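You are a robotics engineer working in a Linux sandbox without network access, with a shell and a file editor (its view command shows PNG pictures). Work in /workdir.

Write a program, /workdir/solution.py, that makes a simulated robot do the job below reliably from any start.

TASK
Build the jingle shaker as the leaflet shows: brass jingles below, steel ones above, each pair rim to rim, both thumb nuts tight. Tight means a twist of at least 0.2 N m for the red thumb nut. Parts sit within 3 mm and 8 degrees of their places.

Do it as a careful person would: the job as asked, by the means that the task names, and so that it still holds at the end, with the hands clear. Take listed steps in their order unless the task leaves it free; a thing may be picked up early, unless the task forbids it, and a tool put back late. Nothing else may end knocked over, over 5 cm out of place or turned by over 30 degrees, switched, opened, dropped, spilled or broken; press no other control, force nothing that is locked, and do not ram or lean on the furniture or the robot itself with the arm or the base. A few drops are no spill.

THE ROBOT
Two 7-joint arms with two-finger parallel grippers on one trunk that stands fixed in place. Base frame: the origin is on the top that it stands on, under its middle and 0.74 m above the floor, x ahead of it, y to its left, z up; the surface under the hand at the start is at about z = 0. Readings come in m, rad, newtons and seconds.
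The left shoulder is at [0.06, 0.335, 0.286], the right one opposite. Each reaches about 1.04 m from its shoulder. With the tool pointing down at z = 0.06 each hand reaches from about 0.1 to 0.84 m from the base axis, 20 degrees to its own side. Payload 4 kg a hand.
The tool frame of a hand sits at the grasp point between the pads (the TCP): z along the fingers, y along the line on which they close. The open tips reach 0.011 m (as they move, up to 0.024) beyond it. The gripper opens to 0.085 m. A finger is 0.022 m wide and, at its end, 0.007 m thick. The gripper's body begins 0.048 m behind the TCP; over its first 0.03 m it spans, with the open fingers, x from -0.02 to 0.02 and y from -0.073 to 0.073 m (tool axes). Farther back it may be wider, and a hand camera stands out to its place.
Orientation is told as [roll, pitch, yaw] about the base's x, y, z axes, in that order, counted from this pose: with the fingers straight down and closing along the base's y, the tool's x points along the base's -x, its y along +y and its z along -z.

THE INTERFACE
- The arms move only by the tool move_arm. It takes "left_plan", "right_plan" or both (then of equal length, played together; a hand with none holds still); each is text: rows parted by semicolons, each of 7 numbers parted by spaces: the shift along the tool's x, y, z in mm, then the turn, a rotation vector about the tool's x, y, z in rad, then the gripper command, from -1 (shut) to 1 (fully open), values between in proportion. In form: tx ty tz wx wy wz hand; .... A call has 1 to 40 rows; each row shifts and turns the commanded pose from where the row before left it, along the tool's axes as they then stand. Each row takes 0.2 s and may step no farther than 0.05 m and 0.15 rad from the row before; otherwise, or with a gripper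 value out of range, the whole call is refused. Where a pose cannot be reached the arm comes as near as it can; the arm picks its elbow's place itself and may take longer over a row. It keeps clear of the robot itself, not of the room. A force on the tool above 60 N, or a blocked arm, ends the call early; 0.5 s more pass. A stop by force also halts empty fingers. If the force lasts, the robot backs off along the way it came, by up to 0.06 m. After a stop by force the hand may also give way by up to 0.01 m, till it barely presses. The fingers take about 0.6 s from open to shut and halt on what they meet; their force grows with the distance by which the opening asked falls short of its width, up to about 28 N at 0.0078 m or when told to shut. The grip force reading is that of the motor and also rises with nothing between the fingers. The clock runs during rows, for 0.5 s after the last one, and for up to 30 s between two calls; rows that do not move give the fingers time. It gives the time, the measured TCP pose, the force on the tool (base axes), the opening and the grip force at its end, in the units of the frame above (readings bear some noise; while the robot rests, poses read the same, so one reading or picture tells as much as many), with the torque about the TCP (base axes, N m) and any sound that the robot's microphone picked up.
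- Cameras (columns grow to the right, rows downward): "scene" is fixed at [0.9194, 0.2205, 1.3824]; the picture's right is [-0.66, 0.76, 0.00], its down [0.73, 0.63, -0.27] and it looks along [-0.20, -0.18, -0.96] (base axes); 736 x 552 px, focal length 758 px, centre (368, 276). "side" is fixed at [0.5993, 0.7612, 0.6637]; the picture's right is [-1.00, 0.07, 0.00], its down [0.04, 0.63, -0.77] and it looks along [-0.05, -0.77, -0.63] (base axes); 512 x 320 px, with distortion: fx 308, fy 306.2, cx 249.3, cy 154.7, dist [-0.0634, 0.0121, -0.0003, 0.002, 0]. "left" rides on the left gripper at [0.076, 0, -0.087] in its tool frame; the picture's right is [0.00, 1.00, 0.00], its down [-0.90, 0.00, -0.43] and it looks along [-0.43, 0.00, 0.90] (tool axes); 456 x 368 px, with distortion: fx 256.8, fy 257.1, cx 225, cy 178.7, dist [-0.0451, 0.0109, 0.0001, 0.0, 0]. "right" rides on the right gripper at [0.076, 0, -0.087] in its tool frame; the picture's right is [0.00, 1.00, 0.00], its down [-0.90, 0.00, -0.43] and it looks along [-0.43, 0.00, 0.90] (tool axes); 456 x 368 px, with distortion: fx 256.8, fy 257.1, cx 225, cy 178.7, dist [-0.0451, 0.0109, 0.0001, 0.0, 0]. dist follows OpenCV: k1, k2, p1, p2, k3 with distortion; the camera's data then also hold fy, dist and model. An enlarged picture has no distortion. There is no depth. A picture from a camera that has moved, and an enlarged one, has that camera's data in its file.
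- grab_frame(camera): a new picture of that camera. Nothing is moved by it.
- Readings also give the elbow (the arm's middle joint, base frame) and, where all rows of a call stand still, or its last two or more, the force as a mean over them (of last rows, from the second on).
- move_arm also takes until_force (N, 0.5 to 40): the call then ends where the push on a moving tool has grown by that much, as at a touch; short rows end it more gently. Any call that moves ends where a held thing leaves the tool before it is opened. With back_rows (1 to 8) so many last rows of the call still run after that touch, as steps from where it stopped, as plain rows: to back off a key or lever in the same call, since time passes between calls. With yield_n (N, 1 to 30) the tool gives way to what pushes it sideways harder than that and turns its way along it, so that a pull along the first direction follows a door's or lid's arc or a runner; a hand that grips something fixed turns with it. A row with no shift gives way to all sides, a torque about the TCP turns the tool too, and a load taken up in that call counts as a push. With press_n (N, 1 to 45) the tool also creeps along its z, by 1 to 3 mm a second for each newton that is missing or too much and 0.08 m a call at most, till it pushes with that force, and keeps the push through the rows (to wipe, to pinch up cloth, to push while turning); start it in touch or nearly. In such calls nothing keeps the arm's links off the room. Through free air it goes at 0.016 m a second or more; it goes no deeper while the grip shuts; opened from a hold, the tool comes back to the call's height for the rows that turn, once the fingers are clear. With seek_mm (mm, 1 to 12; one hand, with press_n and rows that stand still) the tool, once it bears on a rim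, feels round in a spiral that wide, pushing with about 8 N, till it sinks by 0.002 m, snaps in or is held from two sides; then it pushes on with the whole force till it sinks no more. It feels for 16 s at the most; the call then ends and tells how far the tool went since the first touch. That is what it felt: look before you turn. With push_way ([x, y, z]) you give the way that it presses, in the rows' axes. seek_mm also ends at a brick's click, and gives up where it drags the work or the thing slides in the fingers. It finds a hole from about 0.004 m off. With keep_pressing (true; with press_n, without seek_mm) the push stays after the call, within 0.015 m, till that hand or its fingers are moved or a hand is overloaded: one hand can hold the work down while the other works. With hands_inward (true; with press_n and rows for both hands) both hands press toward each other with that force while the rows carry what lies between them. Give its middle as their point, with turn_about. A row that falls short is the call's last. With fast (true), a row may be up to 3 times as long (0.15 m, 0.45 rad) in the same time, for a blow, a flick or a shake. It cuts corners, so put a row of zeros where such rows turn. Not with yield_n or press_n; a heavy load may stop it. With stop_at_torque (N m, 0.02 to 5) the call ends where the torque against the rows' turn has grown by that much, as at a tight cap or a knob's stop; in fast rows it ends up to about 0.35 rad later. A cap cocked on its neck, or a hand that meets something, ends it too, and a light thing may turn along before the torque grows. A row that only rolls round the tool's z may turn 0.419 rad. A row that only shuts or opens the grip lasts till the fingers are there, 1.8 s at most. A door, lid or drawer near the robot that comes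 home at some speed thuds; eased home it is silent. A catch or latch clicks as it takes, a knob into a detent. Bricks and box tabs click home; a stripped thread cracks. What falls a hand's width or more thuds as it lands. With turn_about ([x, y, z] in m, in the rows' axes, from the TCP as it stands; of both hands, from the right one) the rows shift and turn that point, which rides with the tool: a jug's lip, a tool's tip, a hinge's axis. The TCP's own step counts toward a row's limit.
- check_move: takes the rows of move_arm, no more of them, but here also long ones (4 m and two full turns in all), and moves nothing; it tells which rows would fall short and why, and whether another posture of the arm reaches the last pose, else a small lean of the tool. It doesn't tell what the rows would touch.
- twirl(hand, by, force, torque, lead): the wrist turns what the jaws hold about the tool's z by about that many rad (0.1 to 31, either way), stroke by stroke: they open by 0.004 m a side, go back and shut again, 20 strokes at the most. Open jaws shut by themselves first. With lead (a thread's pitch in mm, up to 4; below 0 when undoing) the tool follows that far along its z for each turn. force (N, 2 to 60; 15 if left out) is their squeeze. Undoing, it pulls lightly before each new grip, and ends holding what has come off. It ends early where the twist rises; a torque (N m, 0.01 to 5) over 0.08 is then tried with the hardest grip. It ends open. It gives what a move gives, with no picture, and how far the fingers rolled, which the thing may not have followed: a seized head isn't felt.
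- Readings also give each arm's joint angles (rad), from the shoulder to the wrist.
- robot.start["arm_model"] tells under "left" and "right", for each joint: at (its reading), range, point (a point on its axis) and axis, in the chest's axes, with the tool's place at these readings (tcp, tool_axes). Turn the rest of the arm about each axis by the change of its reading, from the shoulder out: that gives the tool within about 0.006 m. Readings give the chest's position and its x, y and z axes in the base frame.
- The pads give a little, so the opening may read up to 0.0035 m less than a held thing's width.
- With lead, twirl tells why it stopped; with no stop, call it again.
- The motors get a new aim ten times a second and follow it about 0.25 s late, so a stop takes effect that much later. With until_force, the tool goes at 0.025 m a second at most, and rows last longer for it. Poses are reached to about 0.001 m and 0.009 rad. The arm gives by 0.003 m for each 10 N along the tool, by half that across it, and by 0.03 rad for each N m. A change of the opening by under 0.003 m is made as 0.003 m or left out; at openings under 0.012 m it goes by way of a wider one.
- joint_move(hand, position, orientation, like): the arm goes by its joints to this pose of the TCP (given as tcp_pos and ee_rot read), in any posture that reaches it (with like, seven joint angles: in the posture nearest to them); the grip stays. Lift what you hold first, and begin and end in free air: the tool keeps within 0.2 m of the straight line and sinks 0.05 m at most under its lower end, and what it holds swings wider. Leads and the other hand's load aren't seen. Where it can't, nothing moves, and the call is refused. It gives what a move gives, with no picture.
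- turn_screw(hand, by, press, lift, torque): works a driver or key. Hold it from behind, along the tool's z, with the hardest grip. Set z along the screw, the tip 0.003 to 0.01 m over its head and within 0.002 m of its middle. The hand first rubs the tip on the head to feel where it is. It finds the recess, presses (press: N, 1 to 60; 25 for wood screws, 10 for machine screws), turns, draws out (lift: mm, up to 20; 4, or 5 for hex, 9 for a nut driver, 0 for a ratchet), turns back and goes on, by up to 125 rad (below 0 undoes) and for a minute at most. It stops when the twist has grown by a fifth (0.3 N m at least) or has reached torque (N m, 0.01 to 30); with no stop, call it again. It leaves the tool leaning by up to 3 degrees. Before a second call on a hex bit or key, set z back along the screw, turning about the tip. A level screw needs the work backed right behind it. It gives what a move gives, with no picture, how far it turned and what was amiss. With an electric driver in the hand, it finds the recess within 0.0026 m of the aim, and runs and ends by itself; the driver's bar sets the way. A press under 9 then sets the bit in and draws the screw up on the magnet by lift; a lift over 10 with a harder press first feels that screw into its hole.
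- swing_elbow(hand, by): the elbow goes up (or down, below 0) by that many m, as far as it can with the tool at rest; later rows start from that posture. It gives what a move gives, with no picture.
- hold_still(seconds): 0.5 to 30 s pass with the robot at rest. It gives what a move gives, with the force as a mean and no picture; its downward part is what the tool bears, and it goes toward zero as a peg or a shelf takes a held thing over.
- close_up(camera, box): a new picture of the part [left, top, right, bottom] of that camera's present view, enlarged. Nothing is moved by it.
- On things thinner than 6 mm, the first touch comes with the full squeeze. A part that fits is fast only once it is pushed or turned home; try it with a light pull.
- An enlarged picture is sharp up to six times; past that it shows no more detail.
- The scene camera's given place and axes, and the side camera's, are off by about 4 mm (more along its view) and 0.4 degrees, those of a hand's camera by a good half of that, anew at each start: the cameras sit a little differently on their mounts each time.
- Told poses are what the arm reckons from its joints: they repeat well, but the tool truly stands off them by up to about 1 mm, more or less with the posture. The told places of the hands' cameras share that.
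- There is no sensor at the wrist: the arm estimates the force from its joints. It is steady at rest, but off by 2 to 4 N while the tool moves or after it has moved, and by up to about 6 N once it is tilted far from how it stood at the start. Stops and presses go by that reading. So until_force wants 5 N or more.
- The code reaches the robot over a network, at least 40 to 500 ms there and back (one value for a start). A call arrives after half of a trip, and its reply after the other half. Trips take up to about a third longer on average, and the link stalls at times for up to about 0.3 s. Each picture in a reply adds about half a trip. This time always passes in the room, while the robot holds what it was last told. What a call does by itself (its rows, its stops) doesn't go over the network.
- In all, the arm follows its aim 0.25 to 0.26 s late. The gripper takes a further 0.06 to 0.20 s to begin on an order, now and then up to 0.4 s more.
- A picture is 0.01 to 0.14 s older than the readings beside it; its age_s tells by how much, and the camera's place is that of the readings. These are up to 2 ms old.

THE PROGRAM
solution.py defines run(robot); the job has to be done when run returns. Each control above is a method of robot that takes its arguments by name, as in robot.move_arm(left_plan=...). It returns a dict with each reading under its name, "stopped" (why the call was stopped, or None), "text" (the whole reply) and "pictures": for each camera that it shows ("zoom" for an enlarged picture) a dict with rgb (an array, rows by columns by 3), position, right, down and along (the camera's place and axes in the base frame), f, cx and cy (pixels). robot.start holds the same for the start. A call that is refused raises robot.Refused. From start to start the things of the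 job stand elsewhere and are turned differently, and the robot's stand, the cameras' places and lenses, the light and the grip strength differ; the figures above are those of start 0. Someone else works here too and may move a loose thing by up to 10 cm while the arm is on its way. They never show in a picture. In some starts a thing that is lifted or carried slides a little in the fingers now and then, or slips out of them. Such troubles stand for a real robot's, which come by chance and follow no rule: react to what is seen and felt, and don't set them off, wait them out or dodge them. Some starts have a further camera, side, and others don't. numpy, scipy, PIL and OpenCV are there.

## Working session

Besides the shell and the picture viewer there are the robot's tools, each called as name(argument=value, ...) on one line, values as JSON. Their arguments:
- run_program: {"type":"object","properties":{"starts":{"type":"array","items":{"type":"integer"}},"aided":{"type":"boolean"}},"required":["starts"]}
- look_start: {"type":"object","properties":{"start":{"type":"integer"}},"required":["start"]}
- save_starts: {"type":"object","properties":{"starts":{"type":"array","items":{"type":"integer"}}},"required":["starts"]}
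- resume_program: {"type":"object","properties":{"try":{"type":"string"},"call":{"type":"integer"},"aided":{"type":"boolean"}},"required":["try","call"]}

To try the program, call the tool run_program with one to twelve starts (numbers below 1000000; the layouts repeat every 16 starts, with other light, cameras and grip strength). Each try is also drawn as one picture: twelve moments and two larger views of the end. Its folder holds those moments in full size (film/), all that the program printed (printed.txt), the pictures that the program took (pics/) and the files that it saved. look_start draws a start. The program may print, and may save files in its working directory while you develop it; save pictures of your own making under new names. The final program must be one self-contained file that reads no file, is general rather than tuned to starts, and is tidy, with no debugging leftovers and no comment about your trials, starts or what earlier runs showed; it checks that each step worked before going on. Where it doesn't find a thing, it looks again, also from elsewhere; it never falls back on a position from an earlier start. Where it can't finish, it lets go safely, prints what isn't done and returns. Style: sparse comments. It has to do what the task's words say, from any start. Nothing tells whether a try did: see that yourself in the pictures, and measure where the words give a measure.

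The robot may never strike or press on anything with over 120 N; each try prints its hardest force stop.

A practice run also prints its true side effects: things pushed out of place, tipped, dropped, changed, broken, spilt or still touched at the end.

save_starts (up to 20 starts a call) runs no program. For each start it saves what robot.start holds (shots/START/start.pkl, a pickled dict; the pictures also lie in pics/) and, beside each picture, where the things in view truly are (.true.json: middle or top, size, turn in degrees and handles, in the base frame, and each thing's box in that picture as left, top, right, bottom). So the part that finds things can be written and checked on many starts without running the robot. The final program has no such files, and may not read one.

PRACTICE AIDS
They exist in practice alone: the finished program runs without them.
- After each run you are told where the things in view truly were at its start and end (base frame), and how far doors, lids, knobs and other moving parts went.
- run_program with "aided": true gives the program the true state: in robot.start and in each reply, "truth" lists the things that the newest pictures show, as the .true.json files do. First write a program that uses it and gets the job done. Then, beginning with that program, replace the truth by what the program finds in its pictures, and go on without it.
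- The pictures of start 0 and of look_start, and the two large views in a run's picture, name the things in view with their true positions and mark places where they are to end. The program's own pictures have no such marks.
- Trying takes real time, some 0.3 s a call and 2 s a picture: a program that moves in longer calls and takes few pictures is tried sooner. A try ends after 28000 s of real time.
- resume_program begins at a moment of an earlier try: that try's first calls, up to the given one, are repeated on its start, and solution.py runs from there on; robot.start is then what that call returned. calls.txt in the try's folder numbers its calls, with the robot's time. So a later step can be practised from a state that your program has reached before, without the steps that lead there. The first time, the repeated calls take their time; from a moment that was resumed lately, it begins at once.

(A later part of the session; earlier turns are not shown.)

```bash
cd /workdir; cat src/h_bench.py src/z_log.py build.py
```

```text
LAYERS = [("brass", "cup", PINS, 0.0234), ("brass", "dome", PINS, 0.024), ("black", "spacer", BOLTS, 0.044),
          ("yellow", "rail", (0.0,), 0.054), ("steel", "cup", PINS, 0.0594), ("steel", "dome", PINS, 0.06),
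          ("black", "spacer", BOLTS, 0.08), ("green", "rail", (0.0,), 0.09), ("red", "nut", BOLTS, 0.1118)]
SEATS = [Body(kind, s * X + z * UP, EYE3, colour) for colour, kind, posts, z in LAYERS for s in posts]
NUT_HOME, TORQUE = 0.105, 0.4


class Bench:
    """What is known of the table, and how to look at it and move over it."""

    def __init__(self, robot):
        self.robot = robot
        self.arms = [Arm(robot, "left"), Arm(robot, "right")]
        self.frame, self.stack, self.loose = None, [], []
        self.leaflet, self.rests = np.zeros((0, 3)), np.zeros((0, 4))
        self.table = np.zeros(GRID.shape[:2], bool)
        self.bare = self.table.copy()
        self.scene_mount = np.zeros(6)

    def other(self, arm):
        return self.arms[arm is self.arms[0]]

    def obstacles(self, arm, but=None, neighbour=True):
        things = [balls(self.leaflet, 0.02), balls(line(0 * UP, 0.7 * UP, 12)[0], 0.06), self.rests]
        things += [balls(line(each.shoulder * FLAT, each.shoulder, 8)[0], 0.055) for each in self.arms]
        things += [part.spheres() + [0, 0, 0, 0.003] for part in self.loose if part is not but and part.score > 0.55]
        things += [self.frame.spheres()] if self.frame else []
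        things += [self.other(arm).spheres() + [0, 0, 0, 0.02]] if neighbour else []
        return np.vstack(things)

    def travel(self, arm, p, R, but=None):
        """Up to a safe height, across, and down to a pose; higher where something is in the way."""
        boxes, obstacles = envelope(arm.width, arm.held), self.obstacles(arm, but)
        start, routes = (arm.aim_p, arm.aim_R), []
        for lift in (0.0, 0.05, 0.1, 0.15, 0.2, 0.25):
            ends = []
            for q, S in (start, (p, R)):
                heights = np.linspace(max(q[2], SAFE + lowest(S, boxes)), max(q[2], SAFE + lowest(S, boxes) + lift), 9)
                ends.append(max(((np.r_[q[:2], z], S) for z in heights),
                                key=lambda pose: pose[0][2] - 10 * max(arm.posture(*pose)[0] - 0.71, 0)))
            way = arm.path(*ends, 0.03 if arm.held else 0.045)
            q, S = (np.array(each) for each in zip(*way))
            cost = 4 * lift + (0.1 * arm.strain(q, S) + crowding(q, S, boxes, obstacles, 0.008)).max()
            routes.append((cost, ends, way))
            if cost < 4 * lift + 0.3:
                break
        cost, ends, way = min(routes, key=lambda route: route[0])
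        LOG.say("  travel", arm.name, p, "cost %.1f" % cost, len(routes))  # dev
        rise = arm.path(start, ends[0], 0.02) if size(ends[0][0] - start[0]) > 0.001 else []
        arm.play(rise + way + arm.path(ends[1], (p, R), 0.025))

    def rest_pose(self, arm, aside=False):
        p = np.array([0.2, 0.6 * arm.side, 0.4] if aside else [0.33, 0.39 * arm.side, 0.36])
        return p, tool(bearing(p - arm.shoulder) + np.pi)

    def park(self, arm, aside=False):
        p, R = self.rest_pose(arm, aside)
        if size(arm.p - p) > 0.02:
            self.travel(arm, p, R)

    def clash(self, arm, p, R):
        """A penalty for a pose that comes near the other arm at rest."""
        return over(-gap_between(arm.spheres(p, R), self.other(arm).spheres(*self.rest_pose(self.other(arm)))), -0.06, 0.06)

    def make_room(self, arm, p, R):
        self.park(self.other(arm), arm.name == "right" and self.clash(arm, p, R) > 0)

    def wake(self):
        """Brings both arms from wherever they start to their resting posture."""
        for arm in self.arms:
            arm.opening = 0.06
            arm.go(np.r_[arm.p[:2], max(arm.p[2], 0.36)])
        for arm in self.arms:
            if abs(arm.joints[2]) > 1.2:
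                like = [-0.2, -0.1, 0.0, 1.8, 0.0, 1.5, 0.2]
                try:
                    arm.read(self.robot.joint_move(hand=arm.name, position=[0.33, 0.39 * arm.side, 0.38],
                                                   orientation=[0.0, 0.0, 3.1], like=like))
                    arm.rebase()
                except self.robot.Refused as refusal:
                    LOG.say("joint_move refused", refusal)  # dev
                    pass
            self.park(arm)

    def scene_view(self):
        view = View(self.robot.grab_frame(camera="scene")["pictures"]["scene"], self.scene_mount)
        LOG.view(None, view)  # dev
        return view.without([cloud for arm in self.arms for cloud in arm.outline()])

    def sweep(self):
        """Pictures from the hands, high over the table."""
        views = []
        for arm in self.arms:
            for x, y, pitch in ((0.33, 0.39, 0.15), (0.5, 0.3, 0.45), (0.5, 0.05, 0.3), (0.3, 0.12, 0.2)):
                p = np.array([x, y * arm.side, 0.34])
                self.travel(arm, p, tool(bearing(p - arm.shoulder) + np.pi, pitch))
                held = [arm.held.carried(arm.p, arm.R).hull(0.003)] if arm.held else []
                views.append(arm.photo().without(held + self.other(arm).outline()))
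            self.park(arm)
        return views

    def survey(self, thorough=False):
        """Finds roughly where everything is, from the scene camera and if need be from the hands."""
        for arm in self.arms:
            self.park(arm)
        charts = [Chart(view) for view in [self.scene_view()] + (self.sweep() if thorough else [])]
        for chart in charts:
            self.table |= ndimage.binary_dilation(chart.table(), iterations=4)
        self.bare = charts[0].maps["table"] * charts[0].seen > 0.5
        frame = next((f for f in (chart.frame(self.table) for chart in charts) if f.score > 0.72), None)
        leaflet = frame and next((card for score, card in (chart.leaflet(frame.p) for chart in charts) if score > 0.6), None)
        LOG.say("survey", thorough, frame and (frame.score, frame.p, bearing(frame.R[:, 0])), leaflet is not None)  # dev
        if not thorough and (frame is None or leaflet is None and not len(self.leaflet)):
            return self.survey(True)
        if frame is None:
            raise Setback("the frame is not to be seen")
        if leaflet is not None:
            self.leaflet = leaflet
        if not self.frame or size(frame.world(0.2 * X) - self.frame.world(0.2 * X)) + size(frame.p - self.frame.p) > 0.025:
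            frame.stack, self.frame = self.stack, frame
        self.list_parts(charts)

    def list_parts(self, charts):
        found, mast = [], lattice([-0.07, -0.07, 0.0], [0.07, 0.07, 0.7])
        handle = self.frame.world(lattice([0.12, -0.017, 0.0], [0.22, 0.017, BAR_TOP]))
        placed = [seat.carried(self.frame.p, self.frame.R) for seat in self.stack]
        likes = {"brass": ("yellow",), "black": ("steel", "yellow", "green")}
        for colour in ("yellow", "green", "brass", "steel", "black", "red"):
            if sum(seat.colour == colour for seat in self.stack) == sum(seat.colour == colour for seat in SEATS):
                continue
            clouds = [mast] + [part.hull(0.003) for part in placed + found if part.colour in (colour, *likes.get(colour, ()))]
            clouds += [self.leaflet] + ([handle] if colour == "red" else [self.frame.hull()] if colour == "black" else [])
            for chart in charts:
                find = chart.rails if COLOUR_KINDS[colour] == ("rail",) else chart.discs
                for part in find(colour, self.table, clouds):
                    twin = [old for old in found if old.colour == colour and size(old.middle - part.middle) < 0.018]
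                    found += [] if twin else [part]
        for k, part in enumerate(found):
            for old in self.loose:
                if old.checked and old.colour == part.colour and size((old.middle - part.middle) * FLAT) < 0.008:
                    found[k] = old
        self.loose = found
        if not len(self.rests):
            rests = [part.world(lattice([-0.082, -0.024, -0.01], [0.082, 0.024, -0.01], (2, 7, 1)))
                     for part in found if part.kind == "rail"]
            self.rests = balls(np.vstack(rests + [np.zeros((0, 3))]) * FLAT + 0.012 * UP, 0.009)
        LOG.say("loose", *["%s %.2f (%.3f %.3f);" % (b.colour, b.score, *b.middle[:2]) for b in found])  # dev

    def look(self, arm, target, distance, roll=None):
        cost, p, R = vantage(arm, target, distance, self.obstacles(arm, neighbour=False), roll)
        if cost > 3 * HOPELESS:
            raise Setback("there is no place to look from")
        self.make_room(arm, p, R)
        self.travel(arm, p, R)
        arm.go(p, R, rest=1)

    def sight_frame(self, view):
        """The frame in a wide view, near where it was thought to be."""
        frame = refine([view], self.frame, **ON_TABLE, widths=(4.0, 3.0, 2.0, 1.5))
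        if frame.score < 0.6:
            turned = (self.frame.placed(R=turn(UP * a) @ self.frame.R) for a in np.arange(-8, 9) * 0.012)
            frame = best([frame, refine([view], best(match(view, body, 0.025) for body in turned), **ON_TABLE)])
        LOG.fit("sight_frame", frame, view, self.frame)  # dev
        if frame.score < 0.45:
            raise Setback("the frame is not where it was")
        return frame

    def calibrate(self, arm):
        """Fits the camera's mounting and the frame's pose to views from three sides."""
        wide, close = [], []
        for roll in (-1.4, 0.0, 1.4):
            self.look(arm, self.frame.world(0.05 * UP), 0.26, roll)
            wide.append(arm.photo(self.frame.world(0.05 * UP), 0.15))
            self.frame = self.sight_frame(wide[-1])
            close += [arm.photo(self.frame.world(s * X + 0.095 * UP), 0.025) for s in BOLTS]
        frame = refine(wide, self.frame, **ON_TABLE, widths=(14.0, 9.0, 5.0, 3.0, 2.0), remount=True)
        for view in close:
            view.remount(wide[0].mount)
        frame = refine(wide + close, frame, **ON_TABLE, widths=(6.0, 4.0, 3.0, 2.0, 1.5), remount=True)
        worst = min(refine([view], frame, 1e-6, 1e-6, widths=(1.5,)).score for view in wide)
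        LOG.say("calibrate", arm.name, wide[0].mount * 1000, frame.p, bearing(frame.R[:, 0]), frame.score, worst)  # dev
        if worst < 0.45:
            raise Setback("the views of the frame do not agree")
        arm.mount, self.frame = wide[0].mount, frame

    def align_scene(self):
        for arm in self.arms:
            self.park(arm)
        view = self.scene_view()
        fit = refine([view], self.frame, 1e-6, 1e-6, widths=(9.0, 6.0, 4.0, 2.0), remount=True)
        LOG.say("scene mount", view.mount * 1000, fit.score)  # dev
        if fit.score > 0.35:
            self.scene_mount = view.mount
        self.list_parts([Chart(view)])
import pickle, time as _time
np.set_printoptions(suppress=True, linewidth=220, precision=4)
class _Log:
    def __init__(s): s.n=0; s.f=None; s.calls=0; s.t=0
    def move(s,a,reply,miss,twist):
        s.t=reply['t']; s.calls+=1
        extra={k:v for k,v in reply.items() if not(k.startswith(('left','right','chest','stopped','stops so')) or k in('t','text','truth','pictures'))}
        print('   ',a.name[0],reply['t'],a.p,'e',np.round(miss*1000,1),np.round(twist*1000).astype(int),'F',a.force,'Tz',a.torque[2],'w',a.width,a.squeeze,'q',np.round(a.joints,1),'ey %.2f'%a.elbow[1],(a.stopped or '')[:90],extra or '')
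    def say(s,*a): print(*[np.round(x,4) if isinstance(x,(float,np.floating,np.ndarray)) else x for x in a])
    def pic(s,**d):
        if s.f is None: s.f=open('log.pkl','wb')
        pickle.dump(d,s.f); s.f.flush(); print('  pic',s.n,d.get('tag','')); s.n+=1
LOG=_Log()
def _view(s,arm,view):
    s.v=view; view.n=s.n
    d=dict(position=view.told_p,right=view.told_R[:,0],down=view.told_R[:,1],along=view.told_R[:,2],f=view.f[0],fy=view.f[1],cx=view.c[0]+.5,cy=view.c[1]+.5,dist=view.dist,jpg=cv2.imencode('.jpg',view.rgb.astype(np.uint8),[1,96,cv2.IMWRITE_JPEG_SAMPLING_FACTOR,cv2.IMWRITE_JPEG_SAMPLING_FACTOR_444])[1],mount=view.mount,n=s.n)
    if arm: d.update(hand=arm.name,tcp=arm.p,R=arm.R,w=arm.width)
    if s.f is None: s.f=open('log.pkl','wb')
    pickle.dump(d,s.f); s.f.flush(); s.n+=1
def _fit(s,tag,b,view,ref):
    print('  FIT',tag,'#%s'%(view.n if view else '-'),b.kind,b.colour,'score %.2f'%b.score,np.round(b.p*1000,1),'d',np.round((b.middle-ref.middle)*1000,1),'tilt %.1f'%np.degrees(b.tilt),'yaw %.2f'%np.degrees(bearing(b.R[:,0])) if b.kind in('rail','frame') else '')
    if view:
        pickle.dump(dict(fit=tag,n=view.n,kind=b.kind,colour=b.colour,p=b.p,R=b.R,score=b.score,ref_p=ref.p,ref_R=ref.R,ref_kind=ref.kind,stack=[(x.kind,x.p) for x in b.stack]),s.f); s.f.flush()
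_Log.view=_view; _Log.fit=_fit
import sys,glob,re
args=sys.argv[1:]
final='--final' in args
extra=[a for a in args if not a.startswith('--')]
files=sorted(glob.glob('/workdir/src/[a-y]_*.py'))
text='\n\n\n'.join(open(f).read().strip('\n') for f in files)+'\n'
if final:
    text=''.join(l for l in text.splitlines(True) if not l.rstrip().endswith('# dev'))
else:
    text+='\n\n'+open('/workdir/src/z_log.py').read()
    for e in extra: text+='\n\n'+open(e).read()
open('/workdir/solution.py','w').write(text)
compile(text,'solution.py','exec')
print(len(text.splitlines()),'lines')
```

```bash
cd /workdir; cat src/i_job.py
```

```text
class Job(Bench):
    def goal(self, seat):
        return seat.carried(self.frame.p, self.frame.R)

    def berth(self, arm, goal, hold, steady=0.1):
        """Cost and hand pose for letting go of a held part at a goal."""
        floor = 0.0 if goal.kind == "rail" else goal.p[2] - goal.shape.below
        obstacles = self.obstacles(arm, neighbour=False)
        return rank(arm, alike(goal), hold, grip_width(hold) + 0.008, obstacles, floor, steady=steady)

    def grasp(self, arm, part, hold, steady=0.1):
        obstacles = self.obstacles(arm, part, neighbour=False)
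        return rank(arm, alike(part), hold, grip_width(part) + part.shape.gap, obstacles, floor_under(part), True, steady)

    def way(self, part, goal, pitches=(0.0, 0.17, -0.17, 0.33, -0.33, 0.5)):
        """The cheapest way to take a part to a goal: its cost, the arm and the hold."""
        ways = []
        offsets = (0.0, 0.03, -0.03, 0.06, -0.06) if part.kind == "rail" else (0.0,)
        for arm, pitch, offset in itertools.product(self.arms, (0.2, 0.3) if lies_flat(part) else pitches, offsets):
            cost = 4 * min(pitch ** 2, 0.5) + 400 * offset ** 2
            if all(cost < known[0] for known in ways):
                hold = holding(part, pitch, offset)
                for step, p, R in (self.grasp(arm, part, hold), self.berth(arm, goal, hold)):
                    cost += step + self.clash(arm, p, R)
                ways.append((cost, arm, hold))
        return min(ways, key=lambda way: way[0])

    def free_spots(self, part):
        """Poses for a part on the bare table, near the middle and apart from each other."""
        room = ndimage.distance_transform_edt(self.bare) * CELL
        for ball in self.obstacles(self.arms[0], neighbour=False):
            near = np.abs(GRID[:, 0, 0] - ball[0]) < 0.2
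            room[near] = np.minimum(room[near], np.linalg.norm(GRID[near] - ball[:2], axis=-1) - ball[3])
        merit = np.minimum(room, part.shape.half[0] + 0.05) - 0.1 * np.linalg.norm(GRID - [0.45, 0.0], axis=-1)
        spots = []
        for _ in range(4):
            cell = np.unravel_index(merit.argmax(), merit.shape)
            spots.append(part.placed(np.r_[GRID[cell], part.shape.below], self.frame.R))
            merit[np.linalg.norm(GRID - GRID[cell], axis=-1) < 0.07] = -1
        return spots

    def inspect(self, rough, seat):
        """Looks closely at a thing from the survey and puts what is found in its place."""
        distance, span = (0.3, 0.03) if rough.kind == "rail" else (0.21, 0.014)
        costs = [vantage(arm, rough.middle, distance, self.obstacles(arm, neighbour=False))[0]
                 + 10 * size(rough.p - arm.shoulder) for arm in self.arms]
        self.loose.remove(rough)
        if min(costs) > 3 * HOPELESS:
            return None
        arm = self.arms[int(np.argmin(costs))]
        self.look(arm, rough.middle, distance)
        view = arm.photo(rough.middle, rough.shape.half[0] + span + 0.005)
        part = locate(view, rough, span)
        LOG.fit("inspect", part, view, rough)  # dev
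        if part.score < 0.55:
            return None
        part.colour, part.checked = paint_of(view, part), True
        self.loose = [old for old in self.loose if old.colour != part.colour or size(old.middle - part.middle) > 0.012]
        self.loose.append(part)
        return part if (part.kind, part.colour) == (seat.kind, seat.colour) else None

    def fetch(self, seat):
        """A loose part of the kind that a seat takes."""
        def doubt(part):
            return (1.0 if part.checked and part.kind != seat.kind else 0.0) + max(0.62 - part.score, 0)

        for effort, limit in enumerate((0.0, 0.15, 1.5)):
            if effort:
                self.survey(effort == 2)
            rough = [part for part in self.loose if part.colour == seat.colour and doubt(part) <= limit]
            rough.sort(key=lambda part: 10 * doubt(part) + size(part.p - self.frame.p) - 0.2 * part.checked)
            for each in rough[:8]:
                part = self.inspect(each, seat) if each in self.loose else None
                if part:
                    return part
        raise Setback("no %s %s is to be found" % (seat.colour, seat.kind))

    def pick(self, arm, part, hold):
        _, p, R = self.grasp(arm, part, hold)
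        self.make_room(arm, p, R)
        arm.opening = grip_width(part) + part.shape.gap
        self.travel(arm, p + 0.04 * UP, R, part)
        arm.go(p + 0.04 * UP, R, rest=1)
        view = arm.photo(part.middle, part.shape.half[0] + 0.014)
        self.loose.remove(part)
        seen = find_again(view, part, 0.005)
        LOG.fit("before pick", seen, view, part)  # dev
        if seen.score < 0.5:
            raise Setback("the %s is not where it was" % part.kind)
        part = seen.placed(R=turn(swing(seen.R[:, 2], UP)) @ seen.R) if seen.tilt < 0.04 else seen
        _, p, R = self.grasp(arm, part, hold, steady=5.0)
        if lies_flat(part):
            p = self.pinch(arm, part, hold, p, R)
        else:
            arm.go(p + 0.03 * UP, R, 0.01)
            arm.go(p, R, 0.005, rest=1, touch=True, until_force=12)
            if arm.stopped or arm.p[2] > p[2] + 0.0025:
                self.rests = np.vstack([self.rests, self.snag(arm)])
                raise Setback("the fingers met something beside the %s" % part.kind)
            arm.jaws(0.0)
        if abs(arm.width - grip_width(part)) > 0.0035:
            raise Setback("the fingers did not close on the %s" % part.kind)
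        arm.held = hold.placed(p=part.within(p, R).p * [1, 0, 1])
        arm.go(arm.aim_p + 0.02 * UP, step=0.006)

    def snag(self, arm):
        """Obstacles that stand for whatever the fingertips have met."""
        tips = [[0.0, side * (arm.width / 2 + 0.005), tip_reach(arm.width)] for side in (-1, 1)]
        return balls(arm.p + np.array(tips) @ arm.R.T, 0.0)

    def pinch(self, arm, part, hold, p, R):
        """Catches a dome that lies flat with the pads' lower corners, pressed down and closed lightly."""
        p = np.r_[p[:2], hand_pose(part.placed(np.r_[part.p[:2], floor_under(part) + 0.0006], R @ hold.R), hold)[0][2]]
        arm.go(p + 0.015 * UP, R, 0.01)
        arm.jaws(0.0475)
        arm.settle(p + 0.003 * UP, R)
        arm.go(p - 0.003 * UP, R, 0.002, rest=2, touch=True)
        arm.jaws(0.0433)
        arm.go(p + 0.004 * UP, R, 0.002, touch=True)
        if arm.squeeze < 1.5:
            raise Setback("the fingers slid over the dome")
        return p

    def see_hold(self, arm, view):
        guess = arm.held.carried(arm.p, arm.R)
        part = find_held(view, guess, arm.R)
        LOG.fit("hold", part, view, guess)  # dev
        if part.score < 0.4:
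            raise Setback("the %s does not show in the hand" % part.kind)
        arm.held = part.within(arm.p, arm.R)
        return size(part.p - guess.p), size(part.R[:, 2] - guess.R[:, 2])

    def put_down(self, arm, goal=None):
        """Sets what the arm holds on the bare table."""
        goal = goal or min(self.free_spots(arm.held), key=lambda spot: self.berth(arm, spot, arm.held)[0])
        _, p, R = self.berth(arm, goal, arm.held)
        self.make_room(arm, p, R)
        self.travel(arm, p + 0.03 * UP, R)
        arm.go(p + 0.03 * UP, R, rest=1)
        with contextlib.suppress(Setback):
            self.see_hold(arm, arm.photo(arm.held.carried(arm.p, arm.R).middle, arm.held.shape.half[0] + 0.014))
        _, p, R = self.berth(arm, goal, arm.held, steady=5.0)
        arm.go(p + 0.01 * UP, R, 0.01)
        arm.go(p + 0.0003 * UP, R, 0.003, rest=1, touch=True, until_force=10)
        part = arm.held.carried(arm.p, arm.R).placed(score=1.0)
        self.let_go(arm)
        self.loose.append(part)

    def let_go(self, arm):
        arm.held = None
        arm.jaws(min(arm.width + 0.009, 0.085))
        self.rise(arm)

    def rise(self, arm):
        height = SAFE + lowest(arm.aim_R, envelope(arm.width, arm.held))
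        if arm.aim_p[2] < height - 0.002:
            arm.go(np.r_[arm.aim_p[:2], height], step=0.014, rest=1)

    def sight(self, arm, seat):
        """From just beside the post, measures both the frame and the part in the hand."""
        for _ in range(3):
            cost, p, R = self.berth(arm, self.goal(seat), arm.held, steady=1.0)
            if cost > HOPELESS:
                self.put_down(arm)
                raise Setback("the %s cannot be put on as it is held" % seat.kind)
            self.make_room(arm, p, R)
            back, side = unit(R[:, 0] * FLAT), unit(R[:, 1] * FLAT)
            p = np.r_[p[:2], SAFE + lowest(R, envelope(arm.width, arm.held))]
            offsets = [0.04 * back + k * 0.045 * side + 0.035 * UP for k in (-1, 1)] if seat.kind == "rail" else [-0.027 * back]
            p = min((p + offset for offset in offsets), key=lambda q: arm.strain(q, R) + size(q - arm.shoulder))
            self.travel(arm, p, R)
            arm.go(p, R, rest=1)
            before, wide = self.frame, arm.photo()
            try:
                self.frame = self.sight_frame(wide.without([arm.held.carried(arm.p, arm.R).hull(0.002)]))
            except Setback:
                self.survey()
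                continue
            if size(self.frame.world(0.1 * X) - before.world(0.1 * X)) + size(self.frame.p - before.p) > 0.012:
                continue
            if seat.kind == "rail":
                self.see_hold(arm, wide)
                tip = self.frame.world(BOLTS[int(self.frame.R[:, 0] @ back > 0)] * X + BOLT_TOP * UP)
                close = arm.photo(tip, 0.025)
            else:
                tip = self.frame.world(seat.p * FLAT + post_top(seat) * UP)
                close = arm.photo(0.35 * tip + 0.65 * arm.held.carried(arm.p, arm.R).middle, seat.shape.half[0] + 0.012)
                self.see_hold(arm, close)
            views = [view.without([arm.held.carried(arm.p, arm.R).hull(0.001)]) for view in (wide, close)]
            self.frame = refine(views, self.frame, **ON_TABLE)
            LOG.fit("post", self.frame, views[1], before)  # dev
            return
        raise Setback("the frame is not to be seen from the hand")

    def thread(self, arm, seat, nudge):
        """Lowers the held part over the tip of its post; tells whether it went on."""
        _, p, R = self.berth(arm, self.goal(seat), arm.held, steady=5.0)
        mouth = p[2] + (R @ arm.held.p)[2] + (0.0042 if seat.kind == "dome" else -seat.shape.below)
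        level = np.r_[p[:2], p[2] + post_top(seat) - mouth] + nudge
        depth = {"nut": 0.004, "rail": 0.019}.get(seat.kind, 0.008)
        arm.go(np.r_[level[:2], arm.aim_p[2]], R, 0.02)
        arm.settle(level + 0.003 * UP, R, 0.01, 0.0003, 0.004 if seat.kind == "rail" else 0.02)
        arm.go(level - depth * UP, R, 0.002, rest=1, touch=True, until_force=14)
        blocked = arm.stopped or arm.p[2] > level[2] - depth + 0.0017
        part = arm.held.carried(arm.p, arm.R)
        shift, swung = self.see_hold(arm, arm.photo(part.middle, seat.shape.half[0] + 0.01))
        if blocked or shift > 0.002 or swung > (0.03 if seat.kind == "rail" else 0.1):
            LOG.say("NOT ON", blocked, shift, swung)  # dev
            self.rise(arm)
            return False
        if seat.kind != "nut":
            height = max(p[2] + 0.0005, post_top(seat) + 0.0015 - 0.048)
            arm.go(np.r_[level[:2], height], R, 0.005, rest=1, touch=True, until_force=14)
            if arm.p[2] > height + 0.004:
                LOG.say("STUCK", arm.p[2] - height)  # dev
                self.rise(arm)
                return False
        return True

    def is_seated(self, arm, seat, looks=(None, 0.9)):
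        """Whether a seat is filled, judged from where the hand stands and then from elsewhere."""
        for roll in looks:
            if roll is not None:
                self.look(arm, self.goal(seat).middle, 0.28 if seat.kind == "rail" else 0.2, roll)
                self.frame = self.sight_frame(arm.photo())
            goal = self.goal(seat)
            view = arm.photo(goal.middle, seat.shape.half[0] + 0.012)
            part = find_again(view, goal, 0.003)
            LOG.fit("seat", part, view, goal)  # dev
            if seat.kind == "dome":
                cup = find_again(view, Body("cup", goal.p - 0.0006 * UP), 0.003)
                LOG.fit("  rival", cup, None, goal)  # dev
                part = best([part, cup])
            if part.kind == seat.kind and part.score > 0.45 and size(part.p - goal.p) < 0.004 and part.tilt < 0.14:
                return True
        return False

    def mount(self, seat):
        """Brings one part to its seat."""
        if self.unsure and self.is_seated(self.unsure, seat, (0.0, 0.9)):
            return
        self.unsure = None
        for _ in range(3):
            part = self.fetch(seat)
            cost, arm, hold = self.way(part, self.goal(seat))
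            LOG.say("way", cost, arm.name, hold.p, hold.tilt)  # dev
            if cost < 12:
                break
            pitches = (0.0, 0.33, -0.33) + ((1.0, 1.15, -0.55) if part.tilt > 0.6 else ())
            relays = [(*self.way(part, spot, pitches), spot) for spot in self.free_spots(part)]
            relay = min(relays, key=lambda way: way[0])
            LOG.say("relay", relay[0], relay[1].name, relay[2].p, relay[2].tilt, relay[3].p)  # dev
            if cost < relay[0] + self.way(relay[3], self.goal(seat))[0] + 10:
                break
            self.pick(relay[1], part, relay[2])
            self.put_down(relay[1], relay[3])
        else:
            raise Setback("the %s is out of reach" % seat.kind)
        self.pick(arm, part, hold)
        for attempt in range(6):
            self.sight(arm, seat)
            self.unsure = arm
            if self.thread(arm, seat, 0.0008 * heading(1.7 * attempt) * (attempt > 1)):
                self.let_go(arm)
                if self.is_seated(arm, seat):
                    return
                raise Setback("the %s is not in its place" % seat.kind)
        raise Setback("the %s does not go on" % seat.kind)

    def stances(self, seat, mate):
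        """The arm that best turns the nut on a seat, and its pose, while the other holds the second nut."""
        nut, handhold = self.goal(seat), self.goal(mate)
        circle_of_camera = balls(line(nut.p + 0.15 * UP, nut.p + 0.23 * UP, 3)[0], 0.125)
        options = []
        for arm in self.arms:
            helper = self.other(arm)
            cost, p, R = rank(arm, alike(nut), holding(nut, 0.0), 0.04, self.obstacles(arm, neighbour=False), 0.0)
            obstacles = np.vstack([self.obstacles(helper, neighbour=False), circle_of_camera, arm.spheres(p, R)])
            for pitch in (0.0, 0.2, -0.2, 0.4, -0.4):
                hold = holding(handhold, pitch).placed(p=holding(handhold, pitch).p + 0.003 * UP)
                more, q, S = rank(helper, alike(handhold), hold, 0.04, obstacles, 0.0)
                near = over(-gap_between(arm.spheres(p, R), helper.spheres(q, S)), -0.08, 0.04)
                options.append((cost + more + near + pitch ** 2, arm, (p, R), (q, S)))
        LOG.say("stances", [(round(o[0], 1), o[1].name) for o in options])  # dev
        return min(options, key=lambda option: option[0])[1:]

    def take_nut(self, arm, seat, p, R):
        """Brings the open fingers round a nut on its bolt; gives the hand's place."""
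        goal = self.goal(seat)
        arm.opening = 0.039
        self.travel(arm, p + 0.03 * UP, R)
        arm.go(p + 0.03 * UP, R, rest=1)
        nut = self.see_nut(arm, seat)
        p = p + nut.p - goal.p
        arm.go(p + 0.015 * UP, R, 0.01)
        arm.go(p, R, 0.004, rest=1, touch=True, until_force=12)
        if arm.stopped or arm.p[2] > p[2] + 0.003:
            raise Setback("the fingers met something at the nut")
        return p

    def see_nut(self, arm, seat):
        goal = self.goal(seat)
        view = arm.photo(goal.middle, 0.028)
        nut = best(find_again(view, goal.placed(np.r_[goal.p[:2], z]), 0.005) for z in (0.105, 0.1085, 0.112))
        LOG.fit("nut", nut, view, goal)  # dev
        if nut.score < 0.45:
            raise Setback("the nut is not where it was")
        seat.p[2] = nut.p[2]
        return nut

    def tighten(self, seat, mate):
        arm, pose, helper_pose = self.stances(seat, mate)
        helper = self.other(arm)
        self.park(arm)
        self.take_nut(helper, mate, *helper_pose)
        helper.jaws(0.0)
        p, R = self.take_nut(arm, seat, *pose), pose[1]
        for _ in range(14):
            reply = self.robot.twirl(hand=arm.name, by=6.0, force=20, lead=1.0, torque=TORQUE)
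            LOG.move(arm, reply, 0, 0); LOG.say(reply["text"][-200:] if reply["stopped"] else "", reply[arm.name + "_tcp_pos"], reply[helper.name + "_contact_force"])  # dev
            arm.read(reply)
            arm.rebase()
            arm.opening = arm.width
            if arm.stopped:
                break
            arm.go(np.r_[p[:2], max(arm.p[2], NUT_HOME + 0.013)], arm.aim_R, 0.005)
        tight = arm.stopped and "torque asked for" in arm.stopped
        self.rise(arm)
        arm.go(arm.aim_p + 0.015 * UP, rest=1)
        nut = self.see_nut(arm, seat)
        self.let_go(helper)
        if not tight or nut.p[2] > NUT_HOME + 0.002:
            raise Setback("the nut is not tight")

    def recover(self):
        """Frees both hands after a setback and looks the table over."""
        for arm in self.arms:
            arm.read(self.robot.hold_still(seconds=0.5))
            arm.rebase()
            if arm.held and arm.width < grip_width(arm.held) - 0.005:
                arm.held = None
            if not arm.held and arm.width > 0.005:
                arm.jaws(min(max(arm.opening, arm.width + 0.008), 0.085))
            self.rise(arm)
            if arm.held:
                self.put_down(arm)
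        self.survey()

    def persist(self, step, *args):
        for attempt in range(7):
            try:
                if attempt:
                    self.recover()
                return step(*args)
            except (Setback, self.robot.Refused) as trouble:
                last = trouble
                print("Setback:", trouble)
        raise Setback(last)

    def prepare(self):
        self.wake()
        self.survey()
        for arm in self.arms[::-1]:
            self.calibrate(arm)
        self.align_scene()

    def build(self):
        self.persist(self.prepare)
        for seat in SEATS:
            LOG.say("=== SEAT", len(self.stack), seat.colour, seat.kind, seat.p, "t", LOG.t)  # dev
            self.unsure = None
            self.persist(self.mount, seat)
            self.stack.append(seat.placed(seat.p.copy()))
        for nuts in (self.stack[-2:], self.stack[:-3:-1]):
            LOG.say("=== TIGHTEN t", LOG.t)  # dev
            self.persist(self.tighten, *nuts)
        for arm in self.arms:
            self.park(arm)


def post_top(seat):
    return PIN_TOP if seat.kind in ("cup", "dome") else BOLT_TOP


def run(robot):
    job = Job(robot)
    try:
        job.build()
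        print("The shaker is built and both nuts are tight.")
    except Setback as trouble:
        print("Not done:", trouble)
```

```bash
cd /workdir; cat sol.py dev.py; sed -i 's/self.frame, self.stack, self.loose = None, \[\], \[\]/self.frame, self.stack, self.loose, self.unsure = None, [], [], None/' src/h_bench.py; python build.py
```

```text
import glob,pickle
exec('\n\n\n'.join(open(f).read() for f in sorted(glob.glob('/workdir/src/[a-z]_*.py'))))
from dev import load,sheet,draw
FIX={k:np.array(v)/1e3 for k,v in dict(left=[0.13,-2.43,-0.98,0.37,-3.13,4.28],right=[3.1,0.34,1.03,3.06,-0.56,2.0]).items()}
import pickle, glob, numpy as np, cv2
from PIL import Image
def load(n):
    return pickle.load(open(sorted(glob.glob('/workdir/runs/%03d_*/log.pkl'%n))[0],'rb'))
def sheet(ims,out='/tmp/a.png',cols=4,labels=None,scale=1):
    ims=[cv2.resize(np.ascontiguousarray(i),None,fx=scale,fy=scale,interpolation=cv2.INTER_AREA if scale<1 else cv2.INTER_CUBIC) for i in ims]
    h=max(i.shape[0] for i in ims); w=max(i.shape[1] for i in ims)
    rows=-(-len(ims)//cols); M=np.zeros((rows*h,cols*w,3),np.uint8)
    for k,i in enumerate(ims):
        if i.ndim==2: i=np.dstack([i]*3)
        i=np.ascontiguousarray(i.astype(np.uint8))
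        if labels is not None: cv2.putText(i,str(labels[k]),(3,14),0,0.45,(255,0,255),1)
        M[k//cols*h:k//cols*h+i.shape[0],k%cols*w:k%cols*w+i.shape[1]]=i
    Image.fromarray(M).save(out)
def draw(view,P,col=(255,0,255),im=None,s=1):
    if im is None:
        im=cv2.resize(view.rgb.astype(np.uint8),None,fx=s,fy=s,interpolation=cv2.INTER_CUBIC)
    for u,v in (view.px(P)+0.5)*s-0.5:
        if 0<=u<im.shape[1]-1 and 0<=v<im.shape[0]-1: im[int(round(v)),int(round(u))]=col
    return im
def load(n):
    f=open(sorted(glob.glob('/workdir/runs/%03d_*/log.pkl'%n))[0] if isinstance(n,int) else n,'rb'); out=[]
    while True:
        try: d=pickle.load(f)
        except Exception: break
        if isinstance(d,list): return d
        out.append(d)
    return out
1522 lines
```

run_program(starts=[0])

```text
start 0: the program ran to its end; ended at 834 s after 532 calls; force stops 0; side effects: jingle shaker leaflet is still touched; picture: runs/013_start0/film.png
truly, at the start (base frame, m): shaker frame middle [0.533, -0.049, 0.051], turned -34.0 degrees; brass jingle middle [0.696, -0.418, 0.025], turned -178.0 degrees; brass jingle middle [0.693, -0.342, 0.025], turned -178.0 degrees; brass jingle middle [0.69, -0.266, 0.025], turned -178.0 degrees; brass jingle middle [0.62, -0.421, 0.021], turned -178.0 degrees; brass jingle middle [0.617, -0.345, 0.021], turned -178.0 degrees; brass jingle middle [0.614, -0.269, 0.021], turned -178.0 degrees; shaker spacer middle [0.548, 0.11, 0.013], turned 4.0 degrees; shaker spacer middle [0.622, 0.264, 0.022], turned -173.0 degrees; yellow shaker rail middle [0.506, 0.308, 0.026], turned -173.0 degrees; steel jingle middle [0.544, -0.424, 0.025], turned -178.0 degrees; steel jingle middle [0.541, -0.348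, 0.025], turned -178.0 degrees; steel jingle middle [0.538, -0.272, 0.025], turned -178.0 degrees; steel jingle middle [0.468, -0.427, 0.021], turned -178.0 degrees; steel jingle middle [0.465, -0.351, 0.021], turned -178.0 degrees; steel jingle middle [0.462, -0.275, 0.021], turned -178.0 degrees
truly, at the end (base frame, m): shaker frame middle [0.534, -0.05, 0.051], turned -34.0 degrees; brass jingle middle [0.543, -0.055, 0.021], turned 178.0 degrees; brass jingle middle [0.497, -0.025, 0.021], turned 179.0 degrees; brass jingle middle [0.451, 0.006, 0.021], turned 178.0 degrees; brass jingle middle [0.543, -0.055, 0.026], turned 178.0 degrees; brass jingle middle [0.497, -0.025, 0.026], turned 179.0 degrees; brass jingle middle [0.451, 0.006, 0.026], turned -176.0 degrees; shaker spacer middle [0.407, 0.036, 0.031], turned 0.0 degrees; shaker spacer middle [0.407, 0.035, 0.067], turned -176.0 degrees; yellow shaker rail middle [0.497, -0.025, 0.049], turned 146.0 degrees; steel jingle middle [0.543, -0.056, 0.057], turned 179.0 degrees; steel jingle middle [0.496, -0.025, 0.057], turned 179.0 degrees; steel jingle middle [0.45, 0.007, 0.057], turned 178.0 degrees; steel jingle middle [0.544, -0.055, 0.062], turned 179.0 degrees; steel jingle middle [0.496, -0.024, 0.062], turned 179.0 degrees; steel jingle middle [0.45, 0.006, 0.062], turned 179.0 degrees
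3787460327, array([ 0.4975, -0.0225,  0.    ]), -0.5731853071795866) True
loose green 0.97 (0.495 0.377); black 0.79 (0.695 0.307); black 0.61 (0.598 -0.118); black 0.54 (0.353 0.240); black 0.52 (0.065 0.272); black 0.49 (0.675 0.307); black 0.45 (0.628 -0.080); black 0.44 (0.360 0.195); black 0.37 (0.045 0.272); black 0.36 (0.445 -0.035); black 0.36 (0.468 0.040); red 0.83 (0.350 0.215); red 0.79 (0.485 0.225);
  travel left [0.7104 0.3075 0.147 ] cost 0.0 1
    l 817.1 [0.7103 0.3072 0.1466] e [-0.1 -0.3 -0.4] [-4  2 -4] F [-0.4  1.3  1.3] Tz -0.01 w 0.0767 0.0 q [ 0.   1.   0.   0.8 -0.   1.3 -0. ] ey 0.32  {'hardest press of base, trunk or arm so far': '67 N'}
    l 818.2 [0.7103 0.3072 0.1466] e [-0.1 -0.3 -0.4] [-4  2 -2] F [-0.4  1.6  1.1] Tz -0.03 w 0.0767 0.0 q [ 0.   1.   0.   0.8 -0.   1.3 -0. ] ey 0.32  {'hardest press of base, trunk or arm so far': '67 N'}
  FIT inspect #137 spacer black score 0.93 [704.  307.8   9.7] d [ -3.9  -1.  -10.3] tilt 90.1 
way 33.8388 right [-0.0019  0.      0.0123] 2.8116
relay 12.2832 right [-0.0052  0.      0.0095] 2.5916 [ 0.485  -0.1325  0.026 ]
  travel left [0.33 0.39 0.36] cost 0.0 1
    l 824.6 [0.3292 0.389  0.3598] e [-0.8 -1.  -0.2] [ 7  0 -3] F [-1.2  1.1  1.2] Tz -0.18 w 0.0767 0.1 q [-0.1 -0.1  0.1  1.8  0.   1.5 -0. ] ey 0.33  {'hardest press of base, trunk or arm so far': '67 N'}
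  travel right [0.6728 0.3047 0.0635] cost 0.2 1
    r 829.7 [0.6718 0.3048 0.0638] e [-1.   0.1  0.3] [5 1 3] F [ 1.4 -0.3  1.1] Tz -0.04 w 0.0344 0.1 q [ 1.   1.4 -0.2  0.6  1.4  0.9 -1.7] ey 0.02  {'hardest press of base, trunk or arm so far': '67 N'}
    r 830.8 [0.672  0.3045 0.0638] e [-0.8 -0.2  0.3] [4 3 3] F [ 1.4 -0.2  1.2] Tz -0.06 w 0.0344 0.0 q [ 1.   1.4 -0.2  0.6  1.4  0.9 -1.7] ey 0.02  {'hardest press of base, trunk or arm so far': '67 N'}
  FIT before pick #138 spacer black score 0.89 [702.6 308.5   8.6] d [-1.5  0.7 -1.1] tilt 90.0 
    r 832.1 [0.6707 0.3061 0.0535] e [-0.7  0.7  0.1] [-1 -3  4] F [ 1.9 -1.1  1.3] Tz 0.07 w 0.0344 0.2 q [ 1.   1.4 -0.2  0.6  1.4  0.9 -1.7] ey 0.02  {'hardest press of base, trunk or arm so far': '67 N'}
    r 834.4 [0.6742 0.3079 0.0346] e [ 2.8  2.5 11.2] [ 9 -8  3] F [-0.2  0.   0.7] Tz -0.13 w 0.0344 0.0 q [ 1.   1.5 -0.1  0.5  1.4  0.9 -1.7] ey 0.02  {'the right upper arm leant on something, up to 31 N': '', 'hardest press of base, trunk or arm so far': '67 N'}
Setback: the fingers met something beside the spacer
Not done: the fingers met something beside the spacer
```

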